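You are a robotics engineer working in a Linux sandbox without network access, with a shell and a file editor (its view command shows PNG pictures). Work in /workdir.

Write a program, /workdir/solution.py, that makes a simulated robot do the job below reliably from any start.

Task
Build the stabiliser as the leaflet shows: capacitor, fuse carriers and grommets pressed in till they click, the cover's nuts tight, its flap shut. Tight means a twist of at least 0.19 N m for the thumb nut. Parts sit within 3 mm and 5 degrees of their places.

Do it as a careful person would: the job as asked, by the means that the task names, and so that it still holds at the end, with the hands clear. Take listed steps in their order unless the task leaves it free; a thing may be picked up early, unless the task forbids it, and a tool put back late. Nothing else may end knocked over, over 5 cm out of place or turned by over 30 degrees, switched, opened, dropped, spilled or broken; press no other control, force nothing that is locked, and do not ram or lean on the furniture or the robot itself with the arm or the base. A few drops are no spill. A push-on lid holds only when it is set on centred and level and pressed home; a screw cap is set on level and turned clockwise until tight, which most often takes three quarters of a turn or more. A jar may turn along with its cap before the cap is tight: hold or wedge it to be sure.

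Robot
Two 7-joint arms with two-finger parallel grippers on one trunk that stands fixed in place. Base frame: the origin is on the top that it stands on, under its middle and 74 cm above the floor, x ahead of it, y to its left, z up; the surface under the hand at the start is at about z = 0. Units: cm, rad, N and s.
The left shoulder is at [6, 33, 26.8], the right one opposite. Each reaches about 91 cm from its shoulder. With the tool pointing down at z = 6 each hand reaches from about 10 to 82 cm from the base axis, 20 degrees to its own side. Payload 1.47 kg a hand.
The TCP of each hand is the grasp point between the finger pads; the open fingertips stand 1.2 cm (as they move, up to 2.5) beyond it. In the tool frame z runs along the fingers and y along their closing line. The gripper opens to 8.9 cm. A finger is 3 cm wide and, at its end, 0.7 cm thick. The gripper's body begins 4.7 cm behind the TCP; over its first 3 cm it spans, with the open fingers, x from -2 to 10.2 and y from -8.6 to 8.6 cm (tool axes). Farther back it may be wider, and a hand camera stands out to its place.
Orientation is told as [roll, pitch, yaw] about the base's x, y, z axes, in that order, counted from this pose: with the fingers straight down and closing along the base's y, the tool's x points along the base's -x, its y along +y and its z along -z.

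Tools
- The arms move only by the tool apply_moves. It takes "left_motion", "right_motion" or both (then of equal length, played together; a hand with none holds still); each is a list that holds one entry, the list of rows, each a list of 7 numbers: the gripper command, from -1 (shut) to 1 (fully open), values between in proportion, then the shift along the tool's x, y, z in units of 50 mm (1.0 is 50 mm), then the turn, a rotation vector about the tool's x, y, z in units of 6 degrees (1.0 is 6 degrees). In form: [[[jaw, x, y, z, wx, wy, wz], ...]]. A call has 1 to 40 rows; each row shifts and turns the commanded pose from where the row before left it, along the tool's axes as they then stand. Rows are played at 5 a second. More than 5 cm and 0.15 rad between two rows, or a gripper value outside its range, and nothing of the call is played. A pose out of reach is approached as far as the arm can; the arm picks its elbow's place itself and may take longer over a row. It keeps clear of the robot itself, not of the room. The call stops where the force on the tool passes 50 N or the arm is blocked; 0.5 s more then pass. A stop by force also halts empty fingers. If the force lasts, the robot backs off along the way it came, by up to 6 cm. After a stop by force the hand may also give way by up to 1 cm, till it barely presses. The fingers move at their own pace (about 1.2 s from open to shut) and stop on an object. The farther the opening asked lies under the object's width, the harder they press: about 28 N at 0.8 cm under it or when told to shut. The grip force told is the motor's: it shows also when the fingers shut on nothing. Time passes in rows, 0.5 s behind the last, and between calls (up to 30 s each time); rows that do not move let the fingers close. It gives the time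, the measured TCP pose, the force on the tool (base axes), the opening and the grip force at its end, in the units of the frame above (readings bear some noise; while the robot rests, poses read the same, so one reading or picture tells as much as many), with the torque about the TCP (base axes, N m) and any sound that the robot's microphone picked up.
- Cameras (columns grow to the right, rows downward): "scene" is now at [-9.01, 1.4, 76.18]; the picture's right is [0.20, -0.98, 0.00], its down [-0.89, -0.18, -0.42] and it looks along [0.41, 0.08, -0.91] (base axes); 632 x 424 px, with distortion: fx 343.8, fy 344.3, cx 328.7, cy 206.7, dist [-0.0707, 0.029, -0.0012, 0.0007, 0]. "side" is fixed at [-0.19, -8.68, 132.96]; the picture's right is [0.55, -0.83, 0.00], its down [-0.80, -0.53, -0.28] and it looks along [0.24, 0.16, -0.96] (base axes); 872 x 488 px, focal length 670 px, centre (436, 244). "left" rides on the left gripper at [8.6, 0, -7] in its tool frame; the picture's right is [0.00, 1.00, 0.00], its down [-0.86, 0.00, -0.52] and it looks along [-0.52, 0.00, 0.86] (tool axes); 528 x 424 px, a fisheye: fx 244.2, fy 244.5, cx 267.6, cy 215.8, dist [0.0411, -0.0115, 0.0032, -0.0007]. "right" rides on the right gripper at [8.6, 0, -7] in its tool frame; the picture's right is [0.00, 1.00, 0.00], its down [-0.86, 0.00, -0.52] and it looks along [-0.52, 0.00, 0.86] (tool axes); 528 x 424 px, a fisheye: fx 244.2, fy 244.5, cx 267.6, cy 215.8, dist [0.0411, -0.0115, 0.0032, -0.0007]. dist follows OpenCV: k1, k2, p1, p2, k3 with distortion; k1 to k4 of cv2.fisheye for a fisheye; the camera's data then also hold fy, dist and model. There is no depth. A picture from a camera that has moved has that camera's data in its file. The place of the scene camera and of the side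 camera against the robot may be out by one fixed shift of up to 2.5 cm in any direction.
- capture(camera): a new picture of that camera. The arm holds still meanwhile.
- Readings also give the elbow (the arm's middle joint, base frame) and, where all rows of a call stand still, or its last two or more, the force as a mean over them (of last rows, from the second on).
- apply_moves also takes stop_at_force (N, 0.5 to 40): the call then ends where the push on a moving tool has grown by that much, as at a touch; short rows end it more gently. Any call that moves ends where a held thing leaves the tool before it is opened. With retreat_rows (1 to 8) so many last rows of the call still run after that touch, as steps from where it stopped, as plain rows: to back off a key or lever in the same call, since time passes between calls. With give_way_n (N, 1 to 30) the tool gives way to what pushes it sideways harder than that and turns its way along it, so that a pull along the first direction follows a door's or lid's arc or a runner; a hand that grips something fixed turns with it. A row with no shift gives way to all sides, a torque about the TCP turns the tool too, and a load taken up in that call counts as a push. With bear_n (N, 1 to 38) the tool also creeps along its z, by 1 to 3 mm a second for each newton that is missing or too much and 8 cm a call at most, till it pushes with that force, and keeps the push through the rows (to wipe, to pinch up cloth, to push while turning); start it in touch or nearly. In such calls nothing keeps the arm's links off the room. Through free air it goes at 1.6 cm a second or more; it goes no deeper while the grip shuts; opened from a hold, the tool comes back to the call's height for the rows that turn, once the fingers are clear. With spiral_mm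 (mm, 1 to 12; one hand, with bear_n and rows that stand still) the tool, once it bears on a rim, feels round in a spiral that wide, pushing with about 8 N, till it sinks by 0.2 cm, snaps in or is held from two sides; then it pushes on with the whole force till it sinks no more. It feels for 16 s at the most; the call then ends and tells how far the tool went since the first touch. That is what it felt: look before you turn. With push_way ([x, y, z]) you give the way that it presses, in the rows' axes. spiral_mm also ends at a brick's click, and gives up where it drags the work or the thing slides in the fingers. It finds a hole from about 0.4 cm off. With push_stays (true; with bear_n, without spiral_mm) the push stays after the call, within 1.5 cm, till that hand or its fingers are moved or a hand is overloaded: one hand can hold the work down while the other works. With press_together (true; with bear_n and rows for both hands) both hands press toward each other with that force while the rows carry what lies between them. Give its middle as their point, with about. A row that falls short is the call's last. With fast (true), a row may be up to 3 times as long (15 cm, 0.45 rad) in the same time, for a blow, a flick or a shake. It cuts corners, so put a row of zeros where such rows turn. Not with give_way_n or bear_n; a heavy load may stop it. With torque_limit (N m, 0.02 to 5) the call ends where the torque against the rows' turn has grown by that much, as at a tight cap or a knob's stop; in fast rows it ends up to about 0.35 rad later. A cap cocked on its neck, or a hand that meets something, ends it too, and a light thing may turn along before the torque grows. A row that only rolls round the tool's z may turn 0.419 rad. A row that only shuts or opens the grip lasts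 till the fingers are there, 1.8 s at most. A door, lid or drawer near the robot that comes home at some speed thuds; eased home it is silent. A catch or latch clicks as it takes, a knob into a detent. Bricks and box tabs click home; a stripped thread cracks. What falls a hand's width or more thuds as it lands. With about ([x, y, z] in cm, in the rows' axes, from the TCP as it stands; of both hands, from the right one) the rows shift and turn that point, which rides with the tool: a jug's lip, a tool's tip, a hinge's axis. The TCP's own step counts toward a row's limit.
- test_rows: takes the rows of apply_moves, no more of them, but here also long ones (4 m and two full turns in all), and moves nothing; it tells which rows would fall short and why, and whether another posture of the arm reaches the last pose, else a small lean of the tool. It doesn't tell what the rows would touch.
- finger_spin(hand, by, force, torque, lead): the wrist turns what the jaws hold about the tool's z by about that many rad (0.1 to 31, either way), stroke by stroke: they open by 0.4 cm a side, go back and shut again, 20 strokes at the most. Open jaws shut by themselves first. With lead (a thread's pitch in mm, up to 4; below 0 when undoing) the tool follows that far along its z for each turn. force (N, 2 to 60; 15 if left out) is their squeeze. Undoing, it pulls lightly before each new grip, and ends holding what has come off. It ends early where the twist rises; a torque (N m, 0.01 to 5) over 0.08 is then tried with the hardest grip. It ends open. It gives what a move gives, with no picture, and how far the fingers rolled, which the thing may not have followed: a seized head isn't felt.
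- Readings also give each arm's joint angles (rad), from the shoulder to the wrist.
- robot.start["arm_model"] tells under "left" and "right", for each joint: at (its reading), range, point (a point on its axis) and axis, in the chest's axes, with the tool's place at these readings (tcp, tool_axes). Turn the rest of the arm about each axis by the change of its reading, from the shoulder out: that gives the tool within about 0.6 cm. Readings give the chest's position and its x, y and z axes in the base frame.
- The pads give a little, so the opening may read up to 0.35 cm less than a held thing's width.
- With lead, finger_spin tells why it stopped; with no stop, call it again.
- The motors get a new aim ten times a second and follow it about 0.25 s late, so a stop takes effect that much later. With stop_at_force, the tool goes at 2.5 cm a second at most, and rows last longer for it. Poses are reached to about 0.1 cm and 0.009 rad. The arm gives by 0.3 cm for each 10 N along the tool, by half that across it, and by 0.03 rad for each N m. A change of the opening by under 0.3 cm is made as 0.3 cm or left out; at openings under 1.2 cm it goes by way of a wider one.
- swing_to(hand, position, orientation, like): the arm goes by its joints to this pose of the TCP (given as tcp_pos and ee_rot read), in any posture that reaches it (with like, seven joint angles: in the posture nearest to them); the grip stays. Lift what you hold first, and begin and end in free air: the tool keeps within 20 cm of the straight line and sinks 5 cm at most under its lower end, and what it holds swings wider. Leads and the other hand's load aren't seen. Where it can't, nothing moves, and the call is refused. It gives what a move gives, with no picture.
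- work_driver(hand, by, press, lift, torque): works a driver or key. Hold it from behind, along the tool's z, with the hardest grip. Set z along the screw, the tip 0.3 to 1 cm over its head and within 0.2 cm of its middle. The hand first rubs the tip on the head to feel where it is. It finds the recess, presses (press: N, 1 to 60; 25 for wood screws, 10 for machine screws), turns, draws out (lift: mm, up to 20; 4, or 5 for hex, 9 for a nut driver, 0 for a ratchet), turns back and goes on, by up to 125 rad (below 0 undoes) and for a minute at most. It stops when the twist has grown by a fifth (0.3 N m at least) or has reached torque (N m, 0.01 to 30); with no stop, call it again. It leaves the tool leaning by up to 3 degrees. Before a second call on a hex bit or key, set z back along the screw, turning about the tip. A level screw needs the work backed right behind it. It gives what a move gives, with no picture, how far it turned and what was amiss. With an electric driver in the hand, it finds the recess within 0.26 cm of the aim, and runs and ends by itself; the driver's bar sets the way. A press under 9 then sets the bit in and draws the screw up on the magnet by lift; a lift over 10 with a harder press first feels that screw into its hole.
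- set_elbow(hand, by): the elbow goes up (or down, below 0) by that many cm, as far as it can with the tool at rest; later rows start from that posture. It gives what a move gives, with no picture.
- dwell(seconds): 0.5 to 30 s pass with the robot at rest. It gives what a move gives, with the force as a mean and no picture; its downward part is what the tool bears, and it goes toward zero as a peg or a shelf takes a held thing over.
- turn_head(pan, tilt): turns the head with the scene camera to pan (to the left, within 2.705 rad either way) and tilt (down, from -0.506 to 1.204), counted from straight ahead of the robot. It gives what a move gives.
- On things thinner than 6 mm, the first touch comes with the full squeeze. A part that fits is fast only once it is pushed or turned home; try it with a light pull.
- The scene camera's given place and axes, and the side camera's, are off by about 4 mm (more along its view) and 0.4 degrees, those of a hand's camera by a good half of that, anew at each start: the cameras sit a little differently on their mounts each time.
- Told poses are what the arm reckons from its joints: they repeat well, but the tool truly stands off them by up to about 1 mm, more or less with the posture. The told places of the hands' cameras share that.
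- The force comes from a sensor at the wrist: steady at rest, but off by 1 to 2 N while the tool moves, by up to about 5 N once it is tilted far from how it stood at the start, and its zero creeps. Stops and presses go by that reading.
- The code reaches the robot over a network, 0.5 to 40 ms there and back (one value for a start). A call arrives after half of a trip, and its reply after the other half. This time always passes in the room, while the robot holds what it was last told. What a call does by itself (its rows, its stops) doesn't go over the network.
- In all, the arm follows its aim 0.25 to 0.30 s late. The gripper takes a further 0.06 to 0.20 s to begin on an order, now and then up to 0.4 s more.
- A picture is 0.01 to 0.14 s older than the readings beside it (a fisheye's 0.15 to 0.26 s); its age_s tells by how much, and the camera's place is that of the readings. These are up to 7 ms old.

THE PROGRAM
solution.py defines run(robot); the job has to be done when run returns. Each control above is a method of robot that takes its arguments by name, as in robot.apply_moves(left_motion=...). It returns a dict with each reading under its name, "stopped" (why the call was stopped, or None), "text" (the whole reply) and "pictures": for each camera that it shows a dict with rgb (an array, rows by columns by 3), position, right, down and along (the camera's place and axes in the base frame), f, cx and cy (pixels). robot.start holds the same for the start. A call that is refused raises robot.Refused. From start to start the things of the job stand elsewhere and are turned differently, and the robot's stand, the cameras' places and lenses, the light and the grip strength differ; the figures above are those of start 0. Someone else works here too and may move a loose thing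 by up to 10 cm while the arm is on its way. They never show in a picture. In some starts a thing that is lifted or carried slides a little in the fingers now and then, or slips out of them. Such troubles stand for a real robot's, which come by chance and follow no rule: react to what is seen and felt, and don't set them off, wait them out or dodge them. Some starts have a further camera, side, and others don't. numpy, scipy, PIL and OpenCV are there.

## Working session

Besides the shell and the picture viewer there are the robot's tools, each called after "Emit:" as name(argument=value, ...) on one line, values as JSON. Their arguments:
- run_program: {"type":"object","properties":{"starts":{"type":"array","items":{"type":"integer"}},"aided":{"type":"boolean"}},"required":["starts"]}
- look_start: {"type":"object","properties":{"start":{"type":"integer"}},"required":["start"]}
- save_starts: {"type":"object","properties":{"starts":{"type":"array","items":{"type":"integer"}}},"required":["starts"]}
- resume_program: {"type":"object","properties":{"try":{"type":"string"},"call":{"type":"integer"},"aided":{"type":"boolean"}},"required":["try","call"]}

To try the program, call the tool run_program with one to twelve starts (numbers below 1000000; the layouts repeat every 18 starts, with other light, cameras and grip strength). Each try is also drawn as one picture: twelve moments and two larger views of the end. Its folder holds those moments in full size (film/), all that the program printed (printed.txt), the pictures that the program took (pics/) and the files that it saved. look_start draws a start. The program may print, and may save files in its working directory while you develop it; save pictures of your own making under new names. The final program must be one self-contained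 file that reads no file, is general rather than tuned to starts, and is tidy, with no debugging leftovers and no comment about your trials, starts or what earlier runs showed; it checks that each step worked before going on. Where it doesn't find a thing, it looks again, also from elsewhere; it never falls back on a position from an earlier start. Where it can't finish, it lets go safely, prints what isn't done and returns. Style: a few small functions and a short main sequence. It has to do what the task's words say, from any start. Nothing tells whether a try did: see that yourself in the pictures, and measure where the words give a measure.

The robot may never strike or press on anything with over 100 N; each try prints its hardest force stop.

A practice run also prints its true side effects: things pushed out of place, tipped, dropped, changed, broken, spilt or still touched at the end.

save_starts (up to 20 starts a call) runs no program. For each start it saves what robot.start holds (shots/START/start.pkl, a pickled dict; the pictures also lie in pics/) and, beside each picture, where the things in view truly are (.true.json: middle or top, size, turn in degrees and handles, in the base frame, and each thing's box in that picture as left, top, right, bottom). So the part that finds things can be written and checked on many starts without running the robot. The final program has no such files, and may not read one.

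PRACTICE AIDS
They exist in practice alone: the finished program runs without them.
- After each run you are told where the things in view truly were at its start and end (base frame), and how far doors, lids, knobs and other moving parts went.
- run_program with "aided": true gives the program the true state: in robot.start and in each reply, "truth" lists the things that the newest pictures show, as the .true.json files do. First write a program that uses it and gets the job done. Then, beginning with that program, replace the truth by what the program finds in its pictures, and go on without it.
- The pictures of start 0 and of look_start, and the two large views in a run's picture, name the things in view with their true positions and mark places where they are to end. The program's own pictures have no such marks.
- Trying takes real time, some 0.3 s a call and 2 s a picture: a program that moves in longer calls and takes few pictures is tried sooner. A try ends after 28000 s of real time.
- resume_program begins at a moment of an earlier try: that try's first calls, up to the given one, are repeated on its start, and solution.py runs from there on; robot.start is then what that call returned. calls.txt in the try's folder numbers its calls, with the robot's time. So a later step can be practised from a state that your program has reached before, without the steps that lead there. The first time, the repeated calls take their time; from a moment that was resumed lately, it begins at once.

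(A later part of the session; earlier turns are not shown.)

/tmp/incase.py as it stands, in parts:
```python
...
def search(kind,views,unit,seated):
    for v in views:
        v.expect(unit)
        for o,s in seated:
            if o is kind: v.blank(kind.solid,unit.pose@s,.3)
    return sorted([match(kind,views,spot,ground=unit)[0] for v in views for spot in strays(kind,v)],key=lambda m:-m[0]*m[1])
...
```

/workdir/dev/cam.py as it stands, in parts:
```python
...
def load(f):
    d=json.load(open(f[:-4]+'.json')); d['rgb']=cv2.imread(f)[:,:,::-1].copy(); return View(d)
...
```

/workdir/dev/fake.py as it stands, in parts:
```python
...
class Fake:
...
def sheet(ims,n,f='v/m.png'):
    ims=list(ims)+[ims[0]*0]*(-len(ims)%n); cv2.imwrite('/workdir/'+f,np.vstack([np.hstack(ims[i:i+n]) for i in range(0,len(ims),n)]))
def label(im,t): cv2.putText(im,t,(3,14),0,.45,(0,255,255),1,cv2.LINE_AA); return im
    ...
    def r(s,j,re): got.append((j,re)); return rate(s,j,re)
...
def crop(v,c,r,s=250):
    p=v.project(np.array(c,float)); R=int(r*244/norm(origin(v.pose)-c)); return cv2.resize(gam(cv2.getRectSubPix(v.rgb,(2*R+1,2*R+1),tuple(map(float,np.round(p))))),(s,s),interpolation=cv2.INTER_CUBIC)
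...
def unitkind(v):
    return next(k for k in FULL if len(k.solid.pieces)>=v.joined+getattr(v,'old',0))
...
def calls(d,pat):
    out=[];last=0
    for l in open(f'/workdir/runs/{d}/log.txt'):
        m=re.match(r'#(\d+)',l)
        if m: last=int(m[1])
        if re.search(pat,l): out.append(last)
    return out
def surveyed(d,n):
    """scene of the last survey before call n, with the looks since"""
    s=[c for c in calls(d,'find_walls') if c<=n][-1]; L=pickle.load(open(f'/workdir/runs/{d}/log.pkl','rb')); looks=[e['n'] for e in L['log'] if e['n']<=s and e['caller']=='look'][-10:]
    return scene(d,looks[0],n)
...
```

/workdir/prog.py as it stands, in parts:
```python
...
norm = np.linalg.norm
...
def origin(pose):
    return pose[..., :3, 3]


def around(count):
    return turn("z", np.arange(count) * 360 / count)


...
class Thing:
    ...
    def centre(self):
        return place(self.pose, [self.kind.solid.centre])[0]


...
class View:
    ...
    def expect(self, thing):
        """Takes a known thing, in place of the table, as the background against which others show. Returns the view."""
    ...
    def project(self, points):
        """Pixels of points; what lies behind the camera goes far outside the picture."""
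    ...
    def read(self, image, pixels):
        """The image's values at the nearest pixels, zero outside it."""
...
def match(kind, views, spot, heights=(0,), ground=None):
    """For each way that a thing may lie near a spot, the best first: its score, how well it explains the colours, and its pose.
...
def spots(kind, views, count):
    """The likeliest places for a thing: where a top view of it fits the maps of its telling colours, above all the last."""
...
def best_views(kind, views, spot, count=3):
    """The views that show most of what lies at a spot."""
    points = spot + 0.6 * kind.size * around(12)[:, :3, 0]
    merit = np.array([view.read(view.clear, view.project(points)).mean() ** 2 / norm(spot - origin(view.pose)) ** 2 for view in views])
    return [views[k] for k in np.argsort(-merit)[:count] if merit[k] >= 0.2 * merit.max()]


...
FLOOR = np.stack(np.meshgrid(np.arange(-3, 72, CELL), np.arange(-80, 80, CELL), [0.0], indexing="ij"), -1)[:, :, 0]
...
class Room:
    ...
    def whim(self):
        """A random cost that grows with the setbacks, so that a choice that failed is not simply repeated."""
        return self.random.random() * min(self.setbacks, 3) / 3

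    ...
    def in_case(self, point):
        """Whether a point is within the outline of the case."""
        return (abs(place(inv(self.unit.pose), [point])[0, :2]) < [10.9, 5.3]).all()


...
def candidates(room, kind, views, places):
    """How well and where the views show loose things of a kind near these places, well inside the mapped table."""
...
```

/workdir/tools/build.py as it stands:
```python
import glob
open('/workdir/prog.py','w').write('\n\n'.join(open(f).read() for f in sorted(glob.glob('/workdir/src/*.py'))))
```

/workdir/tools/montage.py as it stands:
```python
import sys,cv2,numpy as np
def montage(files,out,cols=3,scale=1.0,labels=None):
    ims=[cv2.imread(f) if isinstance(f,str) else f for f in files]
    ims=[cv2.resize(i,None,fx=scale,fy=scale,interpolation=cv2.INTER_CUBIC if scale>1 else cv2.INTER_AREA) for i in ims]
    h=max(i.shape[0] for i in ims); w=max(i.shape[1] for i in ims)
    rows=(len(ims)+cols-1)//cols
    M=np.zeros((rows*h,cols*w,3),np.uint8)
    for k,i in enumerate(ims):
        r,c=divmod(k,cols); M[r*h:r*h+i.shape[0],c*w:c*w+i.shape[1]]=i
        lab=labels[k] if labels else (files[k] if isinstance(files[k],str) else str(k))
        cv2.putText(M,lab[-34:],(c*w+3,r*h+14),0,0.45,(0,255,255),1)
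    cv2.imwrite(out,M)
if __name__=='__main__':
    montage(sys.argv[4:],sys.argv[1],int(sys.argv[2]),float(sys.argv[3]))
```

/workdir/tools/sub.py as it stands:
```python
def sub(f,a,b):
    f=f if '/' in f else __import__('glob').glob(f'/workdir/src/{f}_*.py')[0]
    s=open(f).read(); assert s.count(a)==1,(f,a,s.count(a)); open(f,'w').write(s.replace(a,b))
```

```bash
cd /workdir; cp -r src /tmp/src_032; tools/lg 032 900 | grep -E "####|!|inspect|MOVE|REF|LEANT" | cut -c1-700; cat > tools/nuts.py <<'E'
import sys,re,glob
for d in sorted(glob.glob(f'/workdir/runs/{sys.argv[1]}*')):
    L=open(d+'/log.txt').read().split('\n'); out=[]
    for i,l in enumerate(L):
        m=re.search(r'PROBE screw_on 3N end \[\s*(\S+)\s+(\S+)\s+(\S+?)\s*\]',l)
        if m: out.append('| %.2f'%(float(re.search(r'p=\[\S+, \S+, (\S+)\]',L[i-1]).group(1))-9.68))
        if ' finge ' in l:
            z=float(re.search(r'p=\[\S+, \S+, (\S+)\]',l).group(1)); r=re.search(r'rolled: (\S+?)\'',l).group(1)
            out.append(f"{z-9.68:.2f}/{float(r):.0f}{'T' if 'rose to' in l else 'S' if 'STOP' in l else ''}")
            if 'rose to' not in l: out.append('>%.2f'%(float(re.search(r'p=\[\S+, \S+, (\S+)\]',L[i+1]).group(1))-9.68)+('!' if 'STOP' in L[i+1] else ''))
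    print(d[-9:],*out)
E
python tools/nuts.py 032
```

```text
#### 032_start1000
press_in capacitor call 4;MOVE;o 1.63 b0.35 +
press_in fuse carrier call 174;!the fingers missed the fuse carrier<pick;incase none;!the part slipped<take x2;incase none;o 0.50 +
inspect  call 376
put_on cover call 439;!the part slipped<take x2;o 1.25 b0.01 +
#### 032_start1006
press_in capacitor call 4;MOVE;o 1.47 b0.24 +
put_on cover call 270;!nw;o 1.65 b1.66 s0.05 +
#### 032_start1009
#### 032_start1010
press_in fuse carrier call 83;REF it found no way there; no;o 0.67 +
put_on cover call 193;!the fingers missed the cover<pick;o -0.06 +
#### 032_start1011
press_in fuse carrier call 82;!NoWay no arm can get there<first_of;snatch 8.6;o 0.61 +
press_in fuse carrier call 148;!NoWay no arm can get there<first_of;snatch 6.1;o 0.63 +
#### 032_start1012
#### 032_start1013
press_in capacitor call 4;!nw x2;MOVE;o 0.28 +
press_in fuse carrier call 133;!the fingers met something<pick;incase none;o 1.02 b0.72 +
inspect  call 230
press_in fuse carrier call 236;!the fingers met something<pick;incase none;!the fingers met something<pick x2;incase none;o 0.65 +
inspect  call 412
#### 032_start1014
press_in capacitor call 4;MOVE;o 1.60 b1.58 s0.24 +
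press_in fuse carrier call 134;REF it found no way there; no;o 0.58 +
screw_on thumb nut call 307;!the fingers missed the thumb nut<pick;incase none;!no thumb nut is to be seen<find;o 1.03 b0.49 +
screw_on thumb nut call 454;incase none;!no thumb nut is to be seen<find;incase none;!no thumb nut is to be seen<find;incase none;!no thumb nut is to be seen<find;incase none;!no thumb nut is to be seen<find;incase none;!no thumb nut is to be seen<find;incase none;o 0.53 +
#### 032_start1015
press_in fuse carrier call 85;o 1.28 b1.27 s0.70 +;push x2;!the fuse carrier does not snap in<press_in;incase [-1.93  0.36  4.51];!NoWay no arm can get there<first_of;snatch 5.1;!the part slipped<take;o 1.16 b1.15 s0.62 +
inspect  call 300
put_on cover call 404;!the part slipped<take;o -0.00 +
screw_on thumb nut call 478;!the part slipped<take;incase none;o 1.13 b0.60 +
screw_on thumb nut call 641;REF it found no way there; no;o 0.61 +
start1000 | 0.54 0.43/17 >0.30 0.44/16 >0.11 0.11/5T | 0.68 0.44/19 >0.30 -0.06/16 >0.07 -0.06/4T
start1006 | 0.61 0.19/19 >0.42 0.07/16 >0.07 0.01/3T | 0.55 0.28/20 >0.30 -0.03/16 >0.09 0.03/2T
start1009 | 0.61 0.34/17 >0.34 -0.03/16 >0.07 0.00/6T | 0.54 0.22/19 >0.22 -0.16/16 >0.02 -0.11/3T
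start1010 | 0.58 0.09/19 >0.27 -0.01/16 >0.10 0.05/2T | 0.86 0.53/19 >0.33 0.07/16 >0.08 0.01/3T
start1011 | 0.57 0.30/19 >0.30 0.13/16 >0.13 0.06/4T | 0.66 0.37/16 >0.37 0.13/16 >0.13 0.06/5T
start1012 | 0.64 0.27/19 >0.27 -0.13/16 >0.07 -0.02/3T | 0.67 0.39/20 >0.28 0.04/16 >0.04 0.10/2T
start1013 | 0.63 0.34/18 >0.34 -0.04/16 >0.07 -0.05/4T | 0.44 0.16/16 >0.34 -0.06/16 >0.15 -0.01/7T
start1014 | 0.62 0.22/21 >0.22 0.01/16 >0.01 -0.19/3T | 0.62 0.27/20 >0.27 -0.08/16 >0.04 -0.12/2T
start1015 | 0.57 0.31/17 >0.31 -0.02/16 >0.09 0.04/5T | 0.62 0.27/21 >0.27 0.17/16 >0.03 -0.01/1T
```

```bash
cd /workdir && awk '/== STEP screw_on/{f=1} f' runs/032_start1014/log.txt | grep -v -E "^#[0-9]+ (dwell|capture|swing|apply|finge)|PROBE|refine.* case|find_walls|match.* case" | cut -c1-210 | head -90
```

```text
== STEP screw_on thumb nut call 307 cpu 67
  match [0.2s] thumb nut n=3 c=[27.67 56.25  0.71] up=[0. 0. 1.] q=0.60 s=[252, 246, 234]
  match [0.2s] thumb nut n=3 c=[35.69 56.52  0.71] up=[0. 0. 1.] q=0.54 s=[280, 267, 253]
  match [0.3s] thumb nut n=3 c=[ 57.48 -46.05   0.71] up=[-0.  0. -1.] q=0.36 s=[133, 131, 119]
  match [0.2s] thumb nut n=3 c=[ 26.25 -60.37   0.71] up=[-0.  0. -1.] q=0.42 s=[157, 151, 132]
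  match [0.2s] thumb nut n=3 c=[10.72 35.43  0.71] up=[0. 0. 1.] q=0.04 s=[17, 15, 15]
  match [0.2s] thumb nut n=3 c=[47.06 32.2   0.71] up=[0. 0. 1.] q=0.06 s=[28, 26, 24]
  match [0.1s] thumb nut n=1 c=[ 57.38 -46.07   0.71] up=[0. 0. 1.] q=0.66 s=[76, 76, 53]
  match [0.1s] thumb nut n=1 c=[ 57.34 -46.1    0.71] up=[-0.  0. -1.] q=0.71 s=[79, 79, 52]
  match [0.2s] thumb nut n=2 c=[ 57.38 -46.09   0.71] up=[0. 0. 1.] q=0.64 s=[148, 144, 113]
  match [0.4s] thumb nut n=2 c=[ 57.43 -46.15   0.82] up=[-0.08 -0.01  1.  ] q=0.64 s=[148, 148, 111] raised
  refine [0.0s] thumb nut c=[ 57.35 -46.06   0.71] yaw=-2.1 up=[ 0. -0.  1.] share=0.85 moved=[-0.03  0.03 -0.  ] [-0.  -0.   3.6] truth [57.4, -46.1, 0.7] yaw -76.0 tilt 0
  refine [0.0s] thumb nut c=[ 57.34 -46.06   0.71] yaw=-178.2 up=[ 0. -0. -1.] share=0.56 moved=[-0.    0.05  0.  ] [-0.   0.   2.2] truth [57.4, -46.1, 0.7] yaw -76.0 tilt 0
  choose [1.4s] 1.5 right w2.48 lean0 cam0.0 ; 1.5 right w2.48 lean0 cam0.0 
  refine [0.0s] thumb nut c=[ 57.36 -46.07   0.71] yaw=-0.9 up=[ 0. -0.  1.] share=0.85 moved=[ 0.01 -0.   -0.  ] [-0.  -0.   1.2] truth [57.4, -46.1, 0.7] yaw -76.0 tilt 0
  TROUBLE Trouble the fingers missed the thumb nut < ['pick', 'fetch', 'screw_on']
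  match [0.2s] thumb nut n=2 c=[35.5  56.    1.24] up=[-1.  0.  0.] q=0.59 s=[177, 157, 150]
  match [0.2s] thumb nut n=2 c=[27.75 57.52  1.24] up=[-1.  0.  0.] q=0.43 s=[186, 178, 174]
  match [0.2s] thumb nut n=2 c=[27.49 56.01  1.24] up=[-1.  0.  0.] q=0.53 s=[186, 173, 166]
  match [0.3s] thumb nut n=3 c=[11.28 34.4   1.24] up=[-1.  0.  0.] q=-0.11 s=[-32, -56, -65]
  match [0.1s] thumb nut n=2 c=[35.63 57.19  1.24] up=[-1.  0.  0.] q=0.52 s=[180, 161, 151]
  match [0.3s] thumb nut n=3 c=[43.81 31.73  1.24] up=[-1.  0.  0.] q=-0.00 s=[0, -3, -9]
  search_case [2.0s] INCASE nothing
  TROUBLE Trouble no thumb nut is to be seen < ['find', 'fetch', 'screw_on']
  match [0.2s] thumb nut n=3 c=[ 26.25 -60.54   0.71] up=[-0.  0. -1.] q=0.47 s=[175, 175, 153]
  match [0.2s] thumb nut n=2 c=[27.5  56.55  0.71] up=[0. 0. 1.] q=0.53 s=[160, 160, 152]
  match [0.2s] thumb nut n=3 c=[  7.22 -28.     0.71] up=[0. 0. 1.] q=0.17 s=[62, 49, 32]
  match [0.3s] thumb nut n=3 c=[47.47 31.38  1.24] up=[-1.  0.  0.] q=0.04 s=[22, 16, 3]
  match [0.3s] thumb nut n=3 c=[  9.81 -29.65   0.71] up=[0. 0. 1.] q=0.15 s=[57, 57, 20]
  match [0.3s] thumb nut n=3 c=[11.39 34.25  1.24] up=[-1.  0.  0.] q=-0.04 s=[-13, -34, -39]
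  match [0.1s] thumb nut n=1 c=[ 26.35 -60.43   0.71] up=[0. 0. 1.] q=0.67 s=[77, 77, 52]
  match [0.1s] thumb nut n=1 c=[ 26.33 -60.46   0.71] up=[-0.  0. -1.] q=0.65 s=[73, 72, 52]
  match [0.2s] thumb nut n=2 c=[ 26.32 -60.42   0.71] up=[0. 0. 1.] q=0.64 s=[149, 147, 116]
  match [0.4s] thumb nut n=2 c=[ 26.28 -60.45   0.9 ] up=[ 0. -0. -1.] q=0.66 s=[150, 147, 116] raised
  refine [0.0s] thumb nut c=[ 26.3  -60.37   0.71] yaw=57.9 up=[0. 0. 1.] share=0.74 moved=[-0.02  0.05 -0.  ] [ 0.  -0.  12.7] truth [26.4, -60.3, 0.7] yaw 99.0 tilt 0
  refine [0.0s] thumb nut c=[ 26.28 -60.39   0.71] yaw=21.7 up=[-0.  0. -1.] share=0.61 moved=[-0.01  0.02  0.  ] [-0.   0.  -0.6] truth [26.4, -60.3, 0.7] yaw 99.0 tilt 0
  choose [1.2s] 2.0 right w2.48 lean0 cam0.0 ; 2.0 right w2.48 lean0 cam0.0 
  refine [0.0s] thumb nut c=[ 26.3  -60.34   0.71] yaw=64.5 up=[0. 0. 1.] share=0.75 moved=[-0.    0.03 -0.  ] [ 0.  -0.   6.6] truth [26.4, -60.3, 0.7] yaw 99.0 tilt 0
  refine [0.0s] thumb nut c=[21.88 -7.96 16.53] yaw=-149.4 up=[ 0. -0.  1.] share=0.77 moved=[ 0.05 -0.02 -0.13] [0.  0.2 0. ] truth [21.8, -7.9, 16.6] yaw -115.0 tilt 1
  OFFER 1.03 b0.49 +
== STEP screw_on thumb nut call 454 cpu 102
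  match [0.2s] thumb nut n=2 c=[27.5  56.55  0.71] up=[0. 0. 1.] q=0.53 s=[160, 160, 152]
  match [0.4s] thumb nut n=3 c=[  7.22 -28.     0.71] up=[0. 0. 1.] q=0.17 s=[62, 49, 32]
  match [0.4s] thumb nut n=3 c=[47.47 31.38  1.24] up=[-1.  0.  0.] q=0.04 s=[22, 16, 3]
  match [0.3s] thumb nut n=3 c=[  9.81 -29.65   0.71] up=[0. 0. 1.] q=0.15 s=[57, 57, 20]
  match [0.4s] thumb nut n=3 c=[11.39 34.25  1.24] up=[-1.  0.  0.] q=-0.04 s=[-13, -34, -39]
  match [0.3s] thumb nut n=3 c=[45.25 32.71  1.24] up=[-1.  0.  0.] q=-0.07 s=[-16, -23, -28]
  search_case [2.1s] INCASE nothing
  TROUBLE Trouble no thumb nut is to be seen < ['find', 'fetch', 'screw_on']
  match [0.4s] thumb nut n=3 c=[11.31 34.56  1.24] up=[-1.  0.  0.] q=-0.14 s=[-41, -67, -68]
  match [0.4s] thumb nut n=3 c=[ 64.47 -42.31   1.24] up=[-1.  0.  0.] q=0.16 s=[50, 26, 20]
  match [0.4s] thumb nut n=3 c=[27.8  22.55  1.24] up=[-1.  0.  0.] q=-0.31 s=[-81, -128, -138]
  match [0.4s] thumb nut n=3 c=[11.24 31.04  1.24] up=[-1.  0.  0.] q=-0.06 s=[-16, -56, -59]
  match [0.4s] thumb nut n=3 c=[  7.88 -27.47   1.24] up=[-1.  0.  0.] q=-0.20 s=[-56, -105, -106]
  match [0.4s] thumb nut n=3 c=[47.44 31.04  1.24] up=[-1.  0.  0.] q=0.00 s=[1, -11, -44]
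  search_case [1.9s] INCASE nothing
  TROUBLE Trouble no thumb nut is to be seen < ['find', 'fetch', 'screw_on']
  match [0.3s] thumb nut n=3 c=[35.26 55.87  1.24] up=[-1.  0.  0.] q=0.59 s=[237, 222, 213]
  match [0.3s] thumb nut n=3 c=[27.77 56.62  0.71] up=[0. 0. 1.] q=0.39 s=[254, 249, 247]
  match [0.3s] thumb nut n=3 c=[27.58 56.59  0.71] up=[0. 0. 1.] q=0.47 s=[239, 238, 233]
  match [0.4s] thumb nut n=3 c=[47.59 31.2   0.71] up=[0. 0. 1.] q=0.01 s=[6, 5, -3]
  match [0.4s] thumb nut n=3 c=[11.47 31.27  1.24] up=[-1.  0.  0.] q=0.01 s=[3, -21, -27]
  match [0.4s] thumb nut n=3 c=[47.44 30.97  1.24] up=[-1.  0.  0.] q=0.03 s=[13, 10, 1]
  search_case [1.8s] INCASE nothing
  TROUBLE Trouble no thumb nut is to be seen < ['find', 'fetch', 'screw_on']
  match [0.4s] thumb nut n=3 c=[27.61 56.73  0.71] up=[0. 0. 1.] q=0.47 s=[261, 252, 236]
  match [0.4s] thumb nut n=3 c=[35.52 56.49  0.71] up=[0. 0. 1.] q=0.57 s=[244, 234, 234]
  match [0.3s] thumb nut n=3 c=[11.07 35.29  1.24] up=[-1.  0.  0.] q=0.12 s=[31, 3, 0]
  match [0.4s] thumb nut n=3 c=[  7.23 -27.97   0.71] up=[0. 0. 1.] q=0.15 s=[55, 47, 43]
  match [0.4s] thumb nut n=3 c=[  9.92 -29.56   0.71] up=[0. 0. 1.] q=0.13 s=[48, 43, 25]
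  match [0.4s] thumb nut n=3 c=[ 8.12 38.08  1.24] up=[-1.  0.  0.] q=-0.12 s=[-33, -50, -63]
  search_case [2.2s] INCASE nothing
  TROUBLE Trouble no thumb nut is to be seen < ['find', 'fetch', 'screw_on']
  match [0.2s] thumb nut n=3 c=[27.49 56.5   0.71] up=[0. 0. 1.] q=0.59 s=[255, 248, 240]
  match [0.3s] thumb nut n=3 c=[47.44 32.35  0.71] up=[0. 0. 1.] q=0.04 s=[22, 10, 5]
  match [0.3s] thumb nut n=3 c=[10.55 35.47  0.71] up=[0. 0. 1.] q=0.09 s=[34, 27, 26]
  match [0.2s] thumb nut n=3 c=[44.24 32.21  0.71] up=[-0.  0. -1.] q=0.08 s=[38, 36, 16]
  match [0.3s] thumb nut n=3 c=[11.33 30.93  1.24] up=[-1.  0.  0.] q=0.01 s=[2, -35, -37]
  match [0.3s] thumb nut n=3 c=[ 7.7  38.17  1.24] up=[-1.  0.  0.] q=0.02 s=[6, -13, -18]
  search_case [1.2s] INCASE nothing
  TROUBLE Trouble no thumb nut is to be seen < ['find', 'fetch', 'screw_on']
  match [0.1s] thumb nut n=1 c=[27.77 56.51  0.71] up=[0. 0. 1.] q=0.60 s=[87, 83, 78]
  match [0.2s] thumb nut n=3 c=[11.19 34.86  1.24] up=[-1.  0.  0.] q=-0.15 s=[-44, -69, -71]
  match [0.1s] thumb nut n=2 c=[ 64.86 -42.16   0.71] up=[0. 0. 1.] q=0.31 s=[78, 77, 70]
  match [0.2s] thumb nut n=3 c=[  7.4  -27.36   1.24] up=[-1.  0.  0.] q=-0.09 s=[-26, -48, -49]
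  match [0.2s] thumb nut n=3 c=[43.79 28.15  1.24] up=[-1.  0.  0.] q=0.08 s=[33, 28, 27]
  match [0.2s] thumb nut n=3 c=[27.66 22.63  1.24] up=[-1.  0.  0.] q=-0.34 s=[-84, -143, -153]
  search_case [1.2s] INCASE nothing
  match [0.1s] thumb nut n=1 c=[ 65.12 -42.29   0.71] up=[0. 0. 1.] q=0.65 s=[80, 78, 66]
  match [0.1s] thumb nut n=1 c=[ 65.21 -42.33   0.71] up=[0. 0. 1.] q=0.68 s=[84, 80, 64]
```

```bash
cd /workdir && grep -n "^def " dev/fake.py; sed -n '/^def runviews/,/^def calls/p' dev/fake.py | head -70
```

```text
8:def setup(n):
11:def teleport(*arms):
16:def dataset(d,n0=0,n1=1e9):
24:def gam(im,g=.65): return (255*(np.clip(im,0,255)/255.)**g).astype(np.uint8)[:,:,::-1].copy()
25:def hmap(h,s=3,top=12):
29:def datasets(pat="01[23]*"):
34:def overlay(kind,pose,v,r=None,s=300,reach=2):
41:def sheet(ims,n,f='v/m.png'):
43:def label(im,t): cv2.putText(im,t,(3,14),0,.45,(0,255,255),1,cv2.LINE_AA); return im
45:def calibrated():
60:def closeviews(views,L,name):
65:def world(d,views):
75:def gname(h): return f"w{h[0]}l{np.degrees(np.arccos(-h[1][2,2])):.0f}{'u' if h[1][2,0]>.01 else 'd' if h[1][2,0]<-.01 else ''}"
76:def worst(room,tool,opening):
79:def explain(arms,kind,P,play=1.4,lim=-1.5):
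86:def why(arm,T):
105:def runviews(d,n0=0,n1=1e9):
109:def crop(v,c,r,s=250):
111:def full(n):
116:def unitkind(v):
119:def truepose(v,name='stabiliser case'):
121:def rel(a,b):
123:def parts(self,joints,hand=None):
132:def noway(pat):
134:def scene(d,n0,n1):
148:def calls(d,pat):
155:def surveyed(d,n):
def runviews(d,n0=0,n1=1e9):
    views,L=dataset('/workdir/runs/'+d,n0,n1)
    return views,L
NAMED={k.name:k for k in (case,cover,capacitor,carrier,grommet,nut)}
def crop(v,c,r,s=250):
    p=v.project(np.array(c,float)); R=int(r*244/norm(origin(v.pose)-c)); return cv2.resize(gam(cv2.getRectSubPix(v.rgb,(2*R+1,2*R+1),tuple(map(float,np.round(p))))),(s,s),interpolation=cv2.INTER_CUBIC)
def full(n):
    kind=case
    seats=[a[1:] for a in PARTS.values()]
    for k,s in seats[:n]: kind=kind.joined(k,s)
    return kind
def unitkind(v):
    return next(k for k in FULL if len(k.solid.pieces)>=v.joined+getattr(v,'old',0))
FULL=[full(n) for n in range(9)]
def truepose(v,name='stabiliser case'):
    t=[t for t in v.truth if t['name']==name][0]; return shift(*t['centre'][:2])@turn('z',t['yaw'])
def rel(a,b):
    d=step_of(inv(a)@b); return np.r_[d[:3],np.degrees(d[3:])]
def parts(self,joints,hand=None):
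    balls = self.hand() if hand is None else hand
    body, tips = self.body(joints), place(self.frames(joints)[:, 7] @ self.tool, balls[:, :3])
    centres, radii = np.concatenate([body, tips], 1), np.r_[self.radii, balls[:, 3]]
    outer, inner = np.r_[self.link >= 6, np.ones(len(balls), bool)], self.link <= 2
    other, palm = self.other, gripper(OPEN).balls(3); posture=other.joints
    theirs = np.vstack([other.body(posture), place(other.frames(posture)[7] @ other.tool, palm[:, :3])])
    return dict(room=self.room.gap(body[:, ~inner], self.radii[~inner]),wall=(self.room.wall_distance(body) - self.radii).min(1),other=between(centres, radii, theirs[None], np.r_[other.radii, palm[:, 3]] + 1),
                self=between(centres[:, outer], radii[outer], body[:, inner], self.radii[inner]),hand=self.room.gap(tips, balls[:, 3]))
def noway(pat):
    a,goal,j=pickle.load(open(glob.glob('/workdir/runs/'+pat)[0],'rb')); a.room.index(); return a,goal,j
def scene(d,n0,n1):
    """room as of the views between two calls"""
    import re
    views,L=runviews(d,n0,n1); r,room,A,B=setup(int(d.split('start')[1])%18); arms=[A,B]
    room.right,room.back=[float(x) for x in re.findall(r'find_walls \S+ (\S+) (\S+)',open(f'/workdir/runs/{d}/log.txt').read())[-1]]
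    for arm in arms:
        places = shift(arm.points[0, 0] + np.array([[20], [28]]), arm.points[0, 1] * np.array([1, 1.25]), 50)
        joints, cost = arm.postures(chain(places, around(8), DOWN)); arm.home=arm.joints=joints[cost.argmin()]
    vs=[v for v in views if n0<=v.n<=n1 and v.caller=='look']
    room.redraw(vs[:10]); room.unit=Thing(unitkind(vs[-1]),vs[-1].unit); room.clear(room.unit.kind.solid,room.unit.pose,1.3)
    for s in room.fixtures: room.clear(s,np.eye(4),1)
    room.carve(*vs[10:]); room.seated=dict(enumerate(SEATS[:[len(k.solid.pieces) for k in FULL].index(len(room.unit.kind.solid.pieces))]))
    return room,arms,vs
import re
def calls(d,pat):
```

```bash
cd /workdir && n=$(grep -n "fingers missed the thumb nut" runs/032_start1014/log.txt | head -1 | cut -d: -f1); sed -n "$((n-12)),$((n+4))p" runs/032_start1014/log.txt | cut -c1-260; sed -n '/^def calls/,$p' dev/fake.py; sed -n 16,23p dev/fake.py
```

```text
  match [0.4s] thumb nut n=2 c=[ 57.43 -46.15   0.82] up=[-0.08 -0.01  1.  ] q=0.64 s=[148, 148, 111] raised
  refine [0.0s] thumb nut c=[ 57.35 -46.06   0.71] yaw=-2.1 up=[ 0. -0.  1.] share=0.85 moved=[-0.03  0.03 -0.  ] [-0.  -0.   3.6] truth [57.4, -46.1, 0.7] yaw -76.0 tilt 0
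  refine [0.0s] thumb nut c=[ 57.34 -46.06   0.71] yaw=-178.2 up=[ 0. -0. -1.] share=0.56 moved=[-0.    0.05  0.  ] [-0.   0.   2.2] truth [57.4, -46.1, 0.7] yaw -76.0 tilt 0
  choose [1.4s] 1.5 right w2.48 lean0 cam0.0 ; 1.5 right w2.48 lean0 cam0.0 
#346 swing r t=676.1 p=[57.33, -46.07, 9.87] F=[-0.1, -0.2, -0.2] w=2.16 dq=0.02 q=[-0.24  0.36 -0.02  1.97  0.01  0.82 -0.22]   
#347 dwell r t=677.1 p=[57.35, -46.08, 9.77] F=[0.2, -0.2, -0.2] w=2.16  {'seconds': 0.5}  
#348 capture right (648s)
  refine [0.0s] thumb nut c=[ 57.36 -46.07   0.71] yaw=-0.9 up=[ 0. -0.  1.] share=0.85 moved=[ 0.01 -0.   -0.  ] [-0.  -0.   1.2] truth [57.4, -46.1, 0.7] yaw -76.0 tilt 0
#349 apply r t=678.8 p=[57.37, -45.97, 7.87] F=[0.1, -0.3, 0.0] w=3.44    
#350 apply r t=681.5 p=[57.35, -46.08, 2.77] F=[0.2, 0.0, -0.2] w=3.44  {'stop_at_force': 8}  
#351 apply r t=683.3 p=[57.35, -46.08, 2.77] F=[0.3, -0.1, -0.3] w=0.0    
#352 apply r t=685.0 p=[57.44, -46.11, 2.79] F=[0.2, -0.1, -0.2] w=3.47    
  TROUBLE Trouble the fingers missed the thumb nut < ['pick', 'fetch', 'screw_on']
#353 apply r t=688.2 p=[57.36, -46.12, 16.01] F=[0.0, -0.2, -0.2] w=3.47    
#354 swing r t=691.5 p=[26.01, -41.2, 50.01] F=[0.1, -0.3, -0.4] w=3.47 dq=0.03 q=[-0.42 -0.66  0.01  1.79  0.01  2.    1.95]   
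#355 swing l t=693.8 p=[32.41, 12.59, 24.27] F=[-0.9, -0.9, 0.6] w=2.03 dq=0.01 q=[ 0.38 -0.3   0.05  2.3   0.34  1.39 -2.3 ]   
#356 dwell r t=694.8 p=[26.05, -41.19, 50.0] F=[0.2, -0.1, -0.3] w=3.47  {'seconds': 0.5}  
def calls(d,pat):
    out=[];last=0
    for l in open(f'/workdir/runs/{d}/log.txt'):
        m=re.match(r'#(\d+)',l)
        if m: last=int(m[1])
        if re.search(pat,l): out.append(last)
    return out
def surveyed(d,n):
    """scene of the last survey before call n, with the looks since"""
    s=[c for c in calls(d,'find_walls') if c<=n][-1]; L=pickle.load(open(f'/workdir/runs/{d}/log.pkl','rb')); looks=[e['n'] for e in L['log'] if e['n']<=s and e['caller']=='look'][-10:]
    return scene(d,looks[0],n)
SEATS=[a[1:] for a in PARTS.values()]
def dataset(d,n0=0,n1=1e9):
    L=pickle.load(open(d+'/log.pkl','rb')); views=[]
    files=[f for f in sorted(glob.glob(d+'/pics/*.png'),key=lambda f:int(f.split('/')[-1].split('_')[0])) if f.endswith(('left.png','right.png')) and '/000_' not in f]
    for e,f in zip(L['log'],files[max(len(files)-len(L['log']),0):]):
        if not n0<=e.get('n',0)<=n1: continue
        p=json.load(open(f[:-4]+'.json')); p['rgb']=cv2.imread(f)[:,:,::-1].copy()
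        v=View(p,e['tool'],e['opening']); v.__dict__.update(e); v.old=int(d.split('/')[-1][:3]<='023'); views.append(v)
    return views,L
```

```bash
cd /workdir && tools/py - <<'E'
from fake import *
d='032_start1014'
cs=calls(d,'find_walls'); print(cs)
ims=[]
for n in cs[-7:]:
    room,arms,vs=surveyed(d,n)
    for v in room.views: v.expect(room.unit)
    c=np.array([65.2,-42.3,.7])
    bv=best_views(nut,room.views,c)
    sp=spots(nut,room.views,40)
    print(n,[ (round(float(norm(origin(v.pose)-c))), bool(v.read(v.clear,v.project(c[None]))[0])) for v in bv],[k for k,s in enumerate(sp) if norm(s-c)<3],len(sp), round(match(nut,bv,c)[0][1],2), room.back)
    ims+=[label(crop(v,c,8,150),str(n)) for v in bv]+[np.zeros((150,150,3),np.uint8)]*(3-len(bv))
sheet(ims,7)
E
```

```text
[2, 39, 106, 338, 385, 425, 493, 533, 573, 613, 653]
385 [(39, True), (46, True), (50, True)] [6] 15 0.13 79.3
425 [(39, True), (46, True), (50, True)] [8] 21 0.05 79.3
493 [(39, True), (45, True), (50, True)] [1] 19 0.17 79.3
533 [(39, True), (50, True), (72, True)] [6] 22 0.16 79.3
573 [(39, True), (50, True), (68, True)] [8] 20 0.28 79.3
613 [(39, True), (46, True), (50, True)] [9] 16 0.11 79.3
653 [(39, True), (50, True)] [2] 16 0.28 79.3
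```

View /workdir/v/m.png

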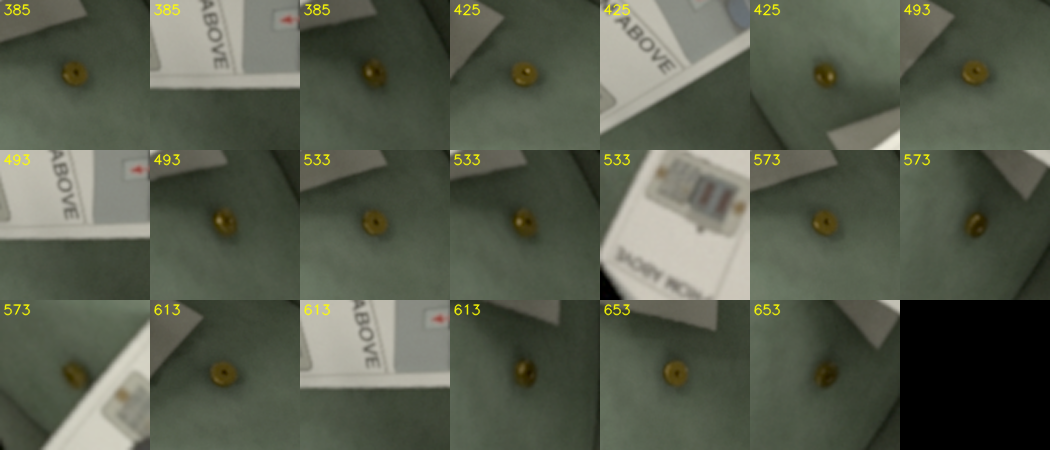

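```bash
cd /workdir && cat > /tmp/ev.py <<'E'
import sys,os
from fake import *
import prog as P
tag,part=sys.argv[1],int(sys.argv[2])
jobs=[]
for d in sorted(glob.glob('/workdir/runs/029*')+glob.glob('/workdir/runs/032*')):
    d=d.split('/')[-1]; cs=calls(d,'find_walls')[1:]
    jobs+=[(d,n) for n in (cs if '1014' in d else sorted({cs[0],cs[-1]}))]
NAMES={'capacitor':capacitor,'fuse carrier':carrier,'cable grommet':grommet,'thumb nut':nut,'painted cover':cover}
res=[]
for d,n in jobs[part::2]:
    room,arms,vs=surveyed(d,n)
    for v in room.views: v.expect(room.unit)
    T={}
    for v in room.views:
        for t in v.truth:
            if t['name'] in NAMES and not (room.in_case(np.array(t['centre'])) and t['centre'][2]>2.9): T[(t['name'],round(t['centre'][0]),round(t['centre'][1]))]=np.array(t['centre'])
    for name,kind in NAMES.items():
        tr=[c for k,c in T.items() if k[0]==name]
        if not tr: continue
        leads=list(P.survey_leads(room,kind)) if hasattr(P,'survey_leads') else list(P.candidates(room,kind,room.views,P.spots(kind,room.views,6)))
        merits=[q-.08*r for r,(q,_) in enumerate(leads)]
        tol=4 if kind is cover else 2
        good=[max([m for m,(q,c) in zip(merits,leads) if norm((c-t)[:2])<tol],default=-1) for t in tr]
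        bad=max([m for m,(q,c) in zip(merits,leads) if all(norm((c-t)[:2])>=tol for t in tr)],default=-1)
        res.append((d,n,name,good,bad,tr))
pickle.dump(res,open(f'/tmp/ev_{tag}_{part}.pkl','wb'))
E
cat > /tmp/evs.py <<'E'
import sys,pickle,numpy as np
for tag in sys.argv[1:]:
    R=sum((pickle.load(open(f'/tmp/ev_{tag}_{p}.pkl','rb')) for p in (0,1)),[])
    print('==',tag)
    for name in sorted({r[2] for r in R}):
        S=[r for r in R if r[2]==name]; g=np.concatenate([r[3] for r in S])
        print(f"{name:14s} n={len(g)} missed={(g==-1).sum()} q10={np.percentile(g[g>-1],10):.2f} med={np.median(g):.2f} outranked={sum(x<r[4] for r in S for x in r[3] if x>-1)} falsemax={max(r[4] for r in S):.2f} nfalse={sum(r[4]>-1 for r in S)}",[ (r[0][-4:],r[1],t[:2].round().tolist()) for r in S for x,t in zip(r[3],r[5]) if x==-1][:7])
E
python tools/build.py; export PYTHONPATH=/workdir:/workdir/dev OMP_NUM_THREADS=1 OPENBLAS_NUM_THREADS=1; time (python /tmp/ev.py old 0 & python /tmp/ev.py old 1; wait); python /tmp/evs.py old
```

```text
Traceback (most recent call last):
Traceback (most recent call last):
  File "/tmp/ev.py", line 2, in <module>
    from fake import *
  File "/workdir/dev/fake.py", line 2, in <module>
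    from prog import *
  File "/workdir/prog.py", line 12, in <module>
    import cv2
ModuleNotFoundError: No module named 'cv2'
  File "/tmp/ev.py", line 2, in <module>
    from fake import *
  File "/workdir/dev/fake.py", line 2, in <module>
    from prog import *
  File "/workdir/prog.py", line 12, in <module>
    import cv2
ModuleNotFoundError: No module named 'cv2'

real	0m0.071s
user	0m0.126s
sys	0m0.012s
Traceback (most recent call last):
  File "/tmp/evs.py", line 3, in <module>
    R=sum((pickle.load(open(f'/tmp/ev_{tag}_{p}.pkl','rb')) for p in (0,1)),[])
  File "/tmp/evs.py", line 3, in <genexpr>
    R=sum((pickle.load(open(f'/tmp/ev_{tag}_{p}.pkl','rb')) for p in (0,1)),[])
                       ~~~~^^^^^^^^^^^^^^^^^^^^^^^^^^^^^^^
FileNotFoundError: [Errno 2] No such file or directory: '/tmp/ev_old_0.pkl'
```

```bash
cd /workdir && cat tools/py; cat > tools/ev <<'E'
#!/bin/bash
cd /workdir; python tools/build.py
export PYTHONPATH=/workdir:/workdir/dev:$PYTHONPATH OMP_NUM_THREADS=1 OPENBLAS_NUM_THREADS=1
python /tmp/ev.py $1 0 & python /tmp/ev.py $1 1; wait; python /tmp/evs.py $1
E
chmod +x tools/ev; time tools/ev old
```

```text
#!/bin/bash
cd /workdir && python tools/build.py && OMP_NUM_THREADS=1 OPENBLAS_NUM_THREADS=1 PYTHONPATH=$PYTHONPATH:dev exec python "$@"Traceback (most recent call last):
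  File "/tmp/ev.py", line 12, in <module>
    room,arms,vs=surveyed(d,n)
                 ~~~~~~~~^^^^^
  File "/workdir/dev/fake.py", line 158, in surveyed
    return scene(d,looks[0],n)
  File "/workdir/dev/fake.py", line 143, in scene
    room.redraw(vs[:10]); room.unit=Thing(unitkind(vs[-1]),vs[-1].unit); room.clear(room.unit.kind.solid,room.unit.pose,1.3)
                                                                         ~~~~~~~~~~^^^^^^^^^^^^^^^^^^^^^^^^^^^^^^^^^^^^^^^^^
  File "/workdir/prog.py", line 627, in clear
    distance, top = footprint(solid, pose)
                    ~~~~~~~~~^^^^^^^^^^^^^
  File "/workdir/prog.py", line 578, in footprint
    near = norm(FLOOR - place(pose, [solid.centre]) * [1, 1, 0], axis=-1) < norm(solid.corners[0] - solid.centre) + 3
                        ~~~~~^^^^^^^^^^^^^^^^^^^^^^
  File "/workdir/prog.py", line 74, in place
    return np.asarray(points, float) @ np.swapaxes(pose[..., :3, :3], -1, -2) + pose[..., None, :3, 3]
                                                   ~~~~^^^^^^^^^^^^^
TypeError: 'NoneType' object is not subscriptable
Traceback (most recent call last):
  File "/tmp/evs.py", line 3, in <module>
    R=sum((pickle.load(open(f'/tmp/ev_{tag}_{p}.pkl','rb')) for p in (0,1)),[])
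  File "/tmp/evs.py", line 3, in <genexpr>
    R=sum((pickle.load(open(f'/tmp/ev_{tag}_{p}.pkl','rb')) for p in (0,1)),[])
                       ~~~~^^^^^^^^^^^^^^^^^^^^^^^^^^^^^^^
FileNotFoundError: [Errno 2] No such file or directory: '/tmp/ev_old_0.pkl'

real	2m16.184s
user	2m3.200s
sys	0m14.816s
```

```bash
cd /workdir && python - <<'E'
s=open('dev/fake.py').read()
s=s.replace("room.unit=Thing(unitkind(vs[-1]),vs[-1].unit);","room.unit=Thing(unitkind(vs[-1]),next(e['unit'] for e in L['log'] if e['n']>=vs[-1].n and e['unit'] is not None));")
open('dev/fake.py','w').write(s)
E
time tools/ev old
PYTHONPATH=tools python - <<'E'
from sub import sub
sub('d','''def spots(kind, views, count):
    """The likeliest places for a thing: where a top view of it fits the maps of its telling colours, above all the last."""''',
'''def spots(kind, views, count):
    """The likeliest places for a thing: where a top view of it fits the maps of its telling colours, above all the last.

    A view counts for less where it shows no table round about, as something may stand in its way."""''')
sub('d','''            weight = view.read(view.clear, pixels) * (view.read(view.depth, pixels) > distance) * (30 / distance) ** 3
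''','''            weight = view.read(view.clear, pixels) * (view.read(view.depth, pixels) > distance) * (30 / distance) ** 3
            weight *= 0.1 + ndimage.uniform_filter(view.read(view.green, pixels) * 1.0, len(steps) + 6) ** 2
''')
sub('d','''    peaks = (fit == ndimage.maximum_filter(fit, len(steps) // 4 + 2)) & (fit > 0.07)
''','''    peaks = (fit == ndimage.maximum_filter(fit, len(steps) // 4 + 2)) & (fit > 0.07) & (FLOOR[..., 1] < FLOOR[0, -1, 1] - 24)
''')
sub('d','''    """The views that show most of what lies at a spot."""
    points = spot + 0.6 * kind.size * around(12)[:, :3, 0]
    merit = np.array([view.read(view.clear, view.project(points)).mean() ** 2 / norm(spot - origin(view.pose)) ** 2 for view in views])
''','''    """The views that show most of what lies at a spot, and of the table around it."""
    inner, outer = spot + np.multiply.outer([0.6 * kind.size, kind.size + 1], around(12)[:, :3, 0])
    merit = np.array([view.read(view.clear, view.project(inner)).mean() * (0.3 + view.read(view.green, view.project(outer)).mean())
                      / norm(spot - origin(view.pose)) for view in views]) ** 2
''')
sub('g','''near these places, well inside the mapped table."""''','''near these places."""''')
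sub('g',''' and centre[1] < FLOOR[0, -1, 1] - 24 and (kind''',''' and (kind''')
sub('d','''    """The likeliest places for a thing: where''','''    """The likeliest places for a thing, well inside the map: where''')
E
time tools/ev new
```

```text
== old
cable grommet  n=40 missed=2 q10=0.41 med=0.50 outranked=0 falsemax=0.26 nfalse=20 [('rt55', 286, [33.0, 14.0]), ('rt55', 286, [30.0, 10.0])]
capacitor      n=19 missed=0 q10=0.61 med=0.68 outranked=0 falsemax=0.26 nfalse=16 []
fuse carrier   n=38 missed=0 q10=0.49 med=0.58 outranked=0 falsemax=0.24 nfalse=19 []
painted cover  n=19 missed=0 q10=0.57 med=0.64 outranked=0 falsemax=0.30 nfalse=19 []
thumb nut      n=83 missed=9 q10=0.33 med=0.44 outranked=0 falsemax=0.15 nfalse=16 [('rt59', 37, [43.0, -31.0]), ('1013', 38, [43.0, -31.0]), ('1014', 425, [65.0, -42.0]), ('1014', 533, [65.0, -42.0]), ('1014', 613, [65.0, -42.0]), ('1014', 385, [26.0, -60.0]), ('1014', 385, [65.0, -42.0])]
== new
cable grommet  n=40 missed=2 q10=0.40 med=0.50 outranked=0 falsemax=0.37 nfalse=20 [('rt55', 286, [33.0, 14.0]), ('rt55', 286, [30.0, 10.0])]
capacitor      n=19 missed=0 q10=0.61 med=0.69 outranked=0 falsemax=0.26 nfalse=17 []
fuse carrier   n=38 missed=0 q10=0.50 med=0.60 outranked=0 falsemax=0.23 nfalse=19 []
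painted cover  n=19 missed=0 q10=0.55 med=0.64 outranked=0 falsemax=0.30 nfalse=19 []
thumb nut      n=83 missed=3 q10=0.32 med=0.44 outranked=0 falsemax=0.18 nfalse=14 [('rt59', 37, [43.0, -31.0]), ('1013', 38, [43.0, -31.0]), ('1014', 385, [26.0, -60.0])]
real	3m30.349s
user	5m26.029s
sys	0m18.487s

real	3m49.381s
user	5m41.891s
sys	0m16.956s
```

```bash
cd /workdir && PYTHONPATH=tools python - <<'E'
from sub import sub
sub('g','''    """Maps the table from above with both hand cameras, and finds the case on it."""''','''    """Maps the table from above with both hand cameras, and finds the case on it. After setbacks it looks farther afield."""''')
sub('g','''        for x, y in SURVEY[arm.side]:
''','''        for point in np.array(SURVEY[arm.side]):
            x, y = point + 0.5 * room.whim() * (point - MIDDLE[:2])
''')
sub('e','''CELL = 0.5
''','''CELL, MIDDLE = 0.5, np.array([30, 0, 0])
''')
sub('h','''norm(patches - [30, 0, 0], axis=1)''','''norm(patches - MIDDLE, axis=1)''')
E
for r in 032_start1013 029_start59; do echo "## $r"; grep -B9 "fingers met something" runs/$r/log.txt | grep -E "choose|refine|STOP|SNATCH" | cut -c1-250; done
```

```text
## 032_start1013
  refine [0.0s] fuse carrier c=[24.39 18.79  0.97] yaw=113.2 up=[-1. -0.  0.] share=0.75 moved=[ 0.01  0.02 -0.  ] [0.  0.  1.9] truth [24.3, 18.8, 1.0] yaw 4.0 tilt 90
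  choose [4.6s] 6.3 right w4.6 lean90 cam1.0 [ 41.   -13.73   0.97]; 6.5 right w4.6 lean110 cam0.9 [ 41.   -13.73   0.97]; 6.7 right w4.6 lean123 cam0.8 [ 41.   -13.73   0.97]; 6.9 right w3.47 lean90 cam-0.0 [ 42.73 -12.     0.97]
  refine [0.0s] fuse carrier c=[24.38 18.8   0.97] yaw=29.3 up=[-1. -0. -0.] share=0.74 moved=[-0.01  0.   -0.  ] [ 0.  -0.  -0.1] truth [24.3, 18.8, 1.0] yaw 4.0 tilt 90
#144 apply r t=241.6 p=[23.82, 18.86, 4.14] F=[0.2, -0.1, 0.8] w=5.64  {'stop_at_force': 8} STOP stopped in row 9 (right hand): the force on the tool changed by as muc 
  refine [0.0s] fuse carrier c=[35.92 -0.82  0.97] yaw=-139.2 up=[-1. -0.  0.] share=0.66 moved=[ 0.01 -0.03 -0.  ] [-0.   0.  -0.2] truth [35.9, -0.8, 1.0] yaw -105.0 tilt 90
#250 apply l t=426.6 p=[35.41, -2.96, 3.61] F=[-0.3, 0.9, 2.5] w=5.59  {'stop_at_force': 8} STOP stopped in row 10 (left hand): the force on the tool changed by as muc 
  refine [0.0s] fuse carrier c=[35.91 -0.83  0.97] yaw=-147.0 up=[-1. -0.  0.] share=0.73 moved=[-0.   -0.01 -0.  ] [-0.   0.  -0.1] truth [35.9, -0.8, 1.0] yaw -105.0 tilt 90
#302 apply l t=508.8 p=[35.29, -3.04, 3.69] F=[-0.5, 0.4, 2.4] w=5.59  {'stop_at_force': 8} STOP stopped in row 9 (left hand): the force on the tool changed by as much 
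  choose [0.6s] 3.7 left w4.6 lean35 cam-0.6 ; 4.2 right w4.6 lean35 cam-0.6 ; 4.6 left w4.6 lean45 cam-0.7 ; 4.8 right w4.6 lean45 cam-0.7 
  refine [0.0s] fuse carrier c=[35.9  -0.83  0.97] yaw=92.6 up=[-1. -0. -0.] share=0.71 moved=[-0.   -0.03 -0.  ] [ 0.   0.  -0.5] truth [35.9, -0.8, 1.0] yaw -105.0 tilt 90
#347 apply l t=593.1 p=[35.34, -3.08, 3.7] F=[-0.7, 0.7, 2.3] w=5.59  {'stop_at_force': 8} STOP stopped in row 9 (left hand): the force on the tool changed by as much 
## 029_start59
  choose [0.6s] 3.5 left w4.6 lean35 cam-0.6 ; 4.1 left w4.6 lean45 cam-0.7 ; 4.2 right w4.6 lean35 cam-0.6 ; 4.5 right w4.6 lean45 cam-0.7 
  refine [0.0s] fuse carrier c=[35.83 -0.81  0.97] yaw=44.7 up=[-1.  0. -0.] share=0.63 moved=[-0.   -0.01 -0.  ] [ 0.  -0.  -0.1] truth [35.9, -0.8, 1.0] yaw -105.0 tilt 90
#247 apply l t=447.9 p=[35.31, -3.02, 3.58] F=[-1.4, 1.2, 2.6] w=5.6  {'stop_at_force': 8} STOP stopped in row 10 (left hand): the force on the tool changed by as muc 
  refine [0.0s] fuse carrier c=[35.9  -0.8   0.97] yaw=-154.5 up=[-1. -0.  0.] share=0.65 moved=[-0.03 -0.01 -0.  ] [-0.   0.   0.1] truth [35.9, -0.8, 1.0] yaw -105.0 tilt 90
#299 apply l t=531.4 p=[35.31, -3.01, 3.57] F=[-1.9, 1.2, 2.7] w=5.6  {'stop_at_force': 8} STOP stopped in row 10 (left hand): the force on the tool changed by as muc 
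```

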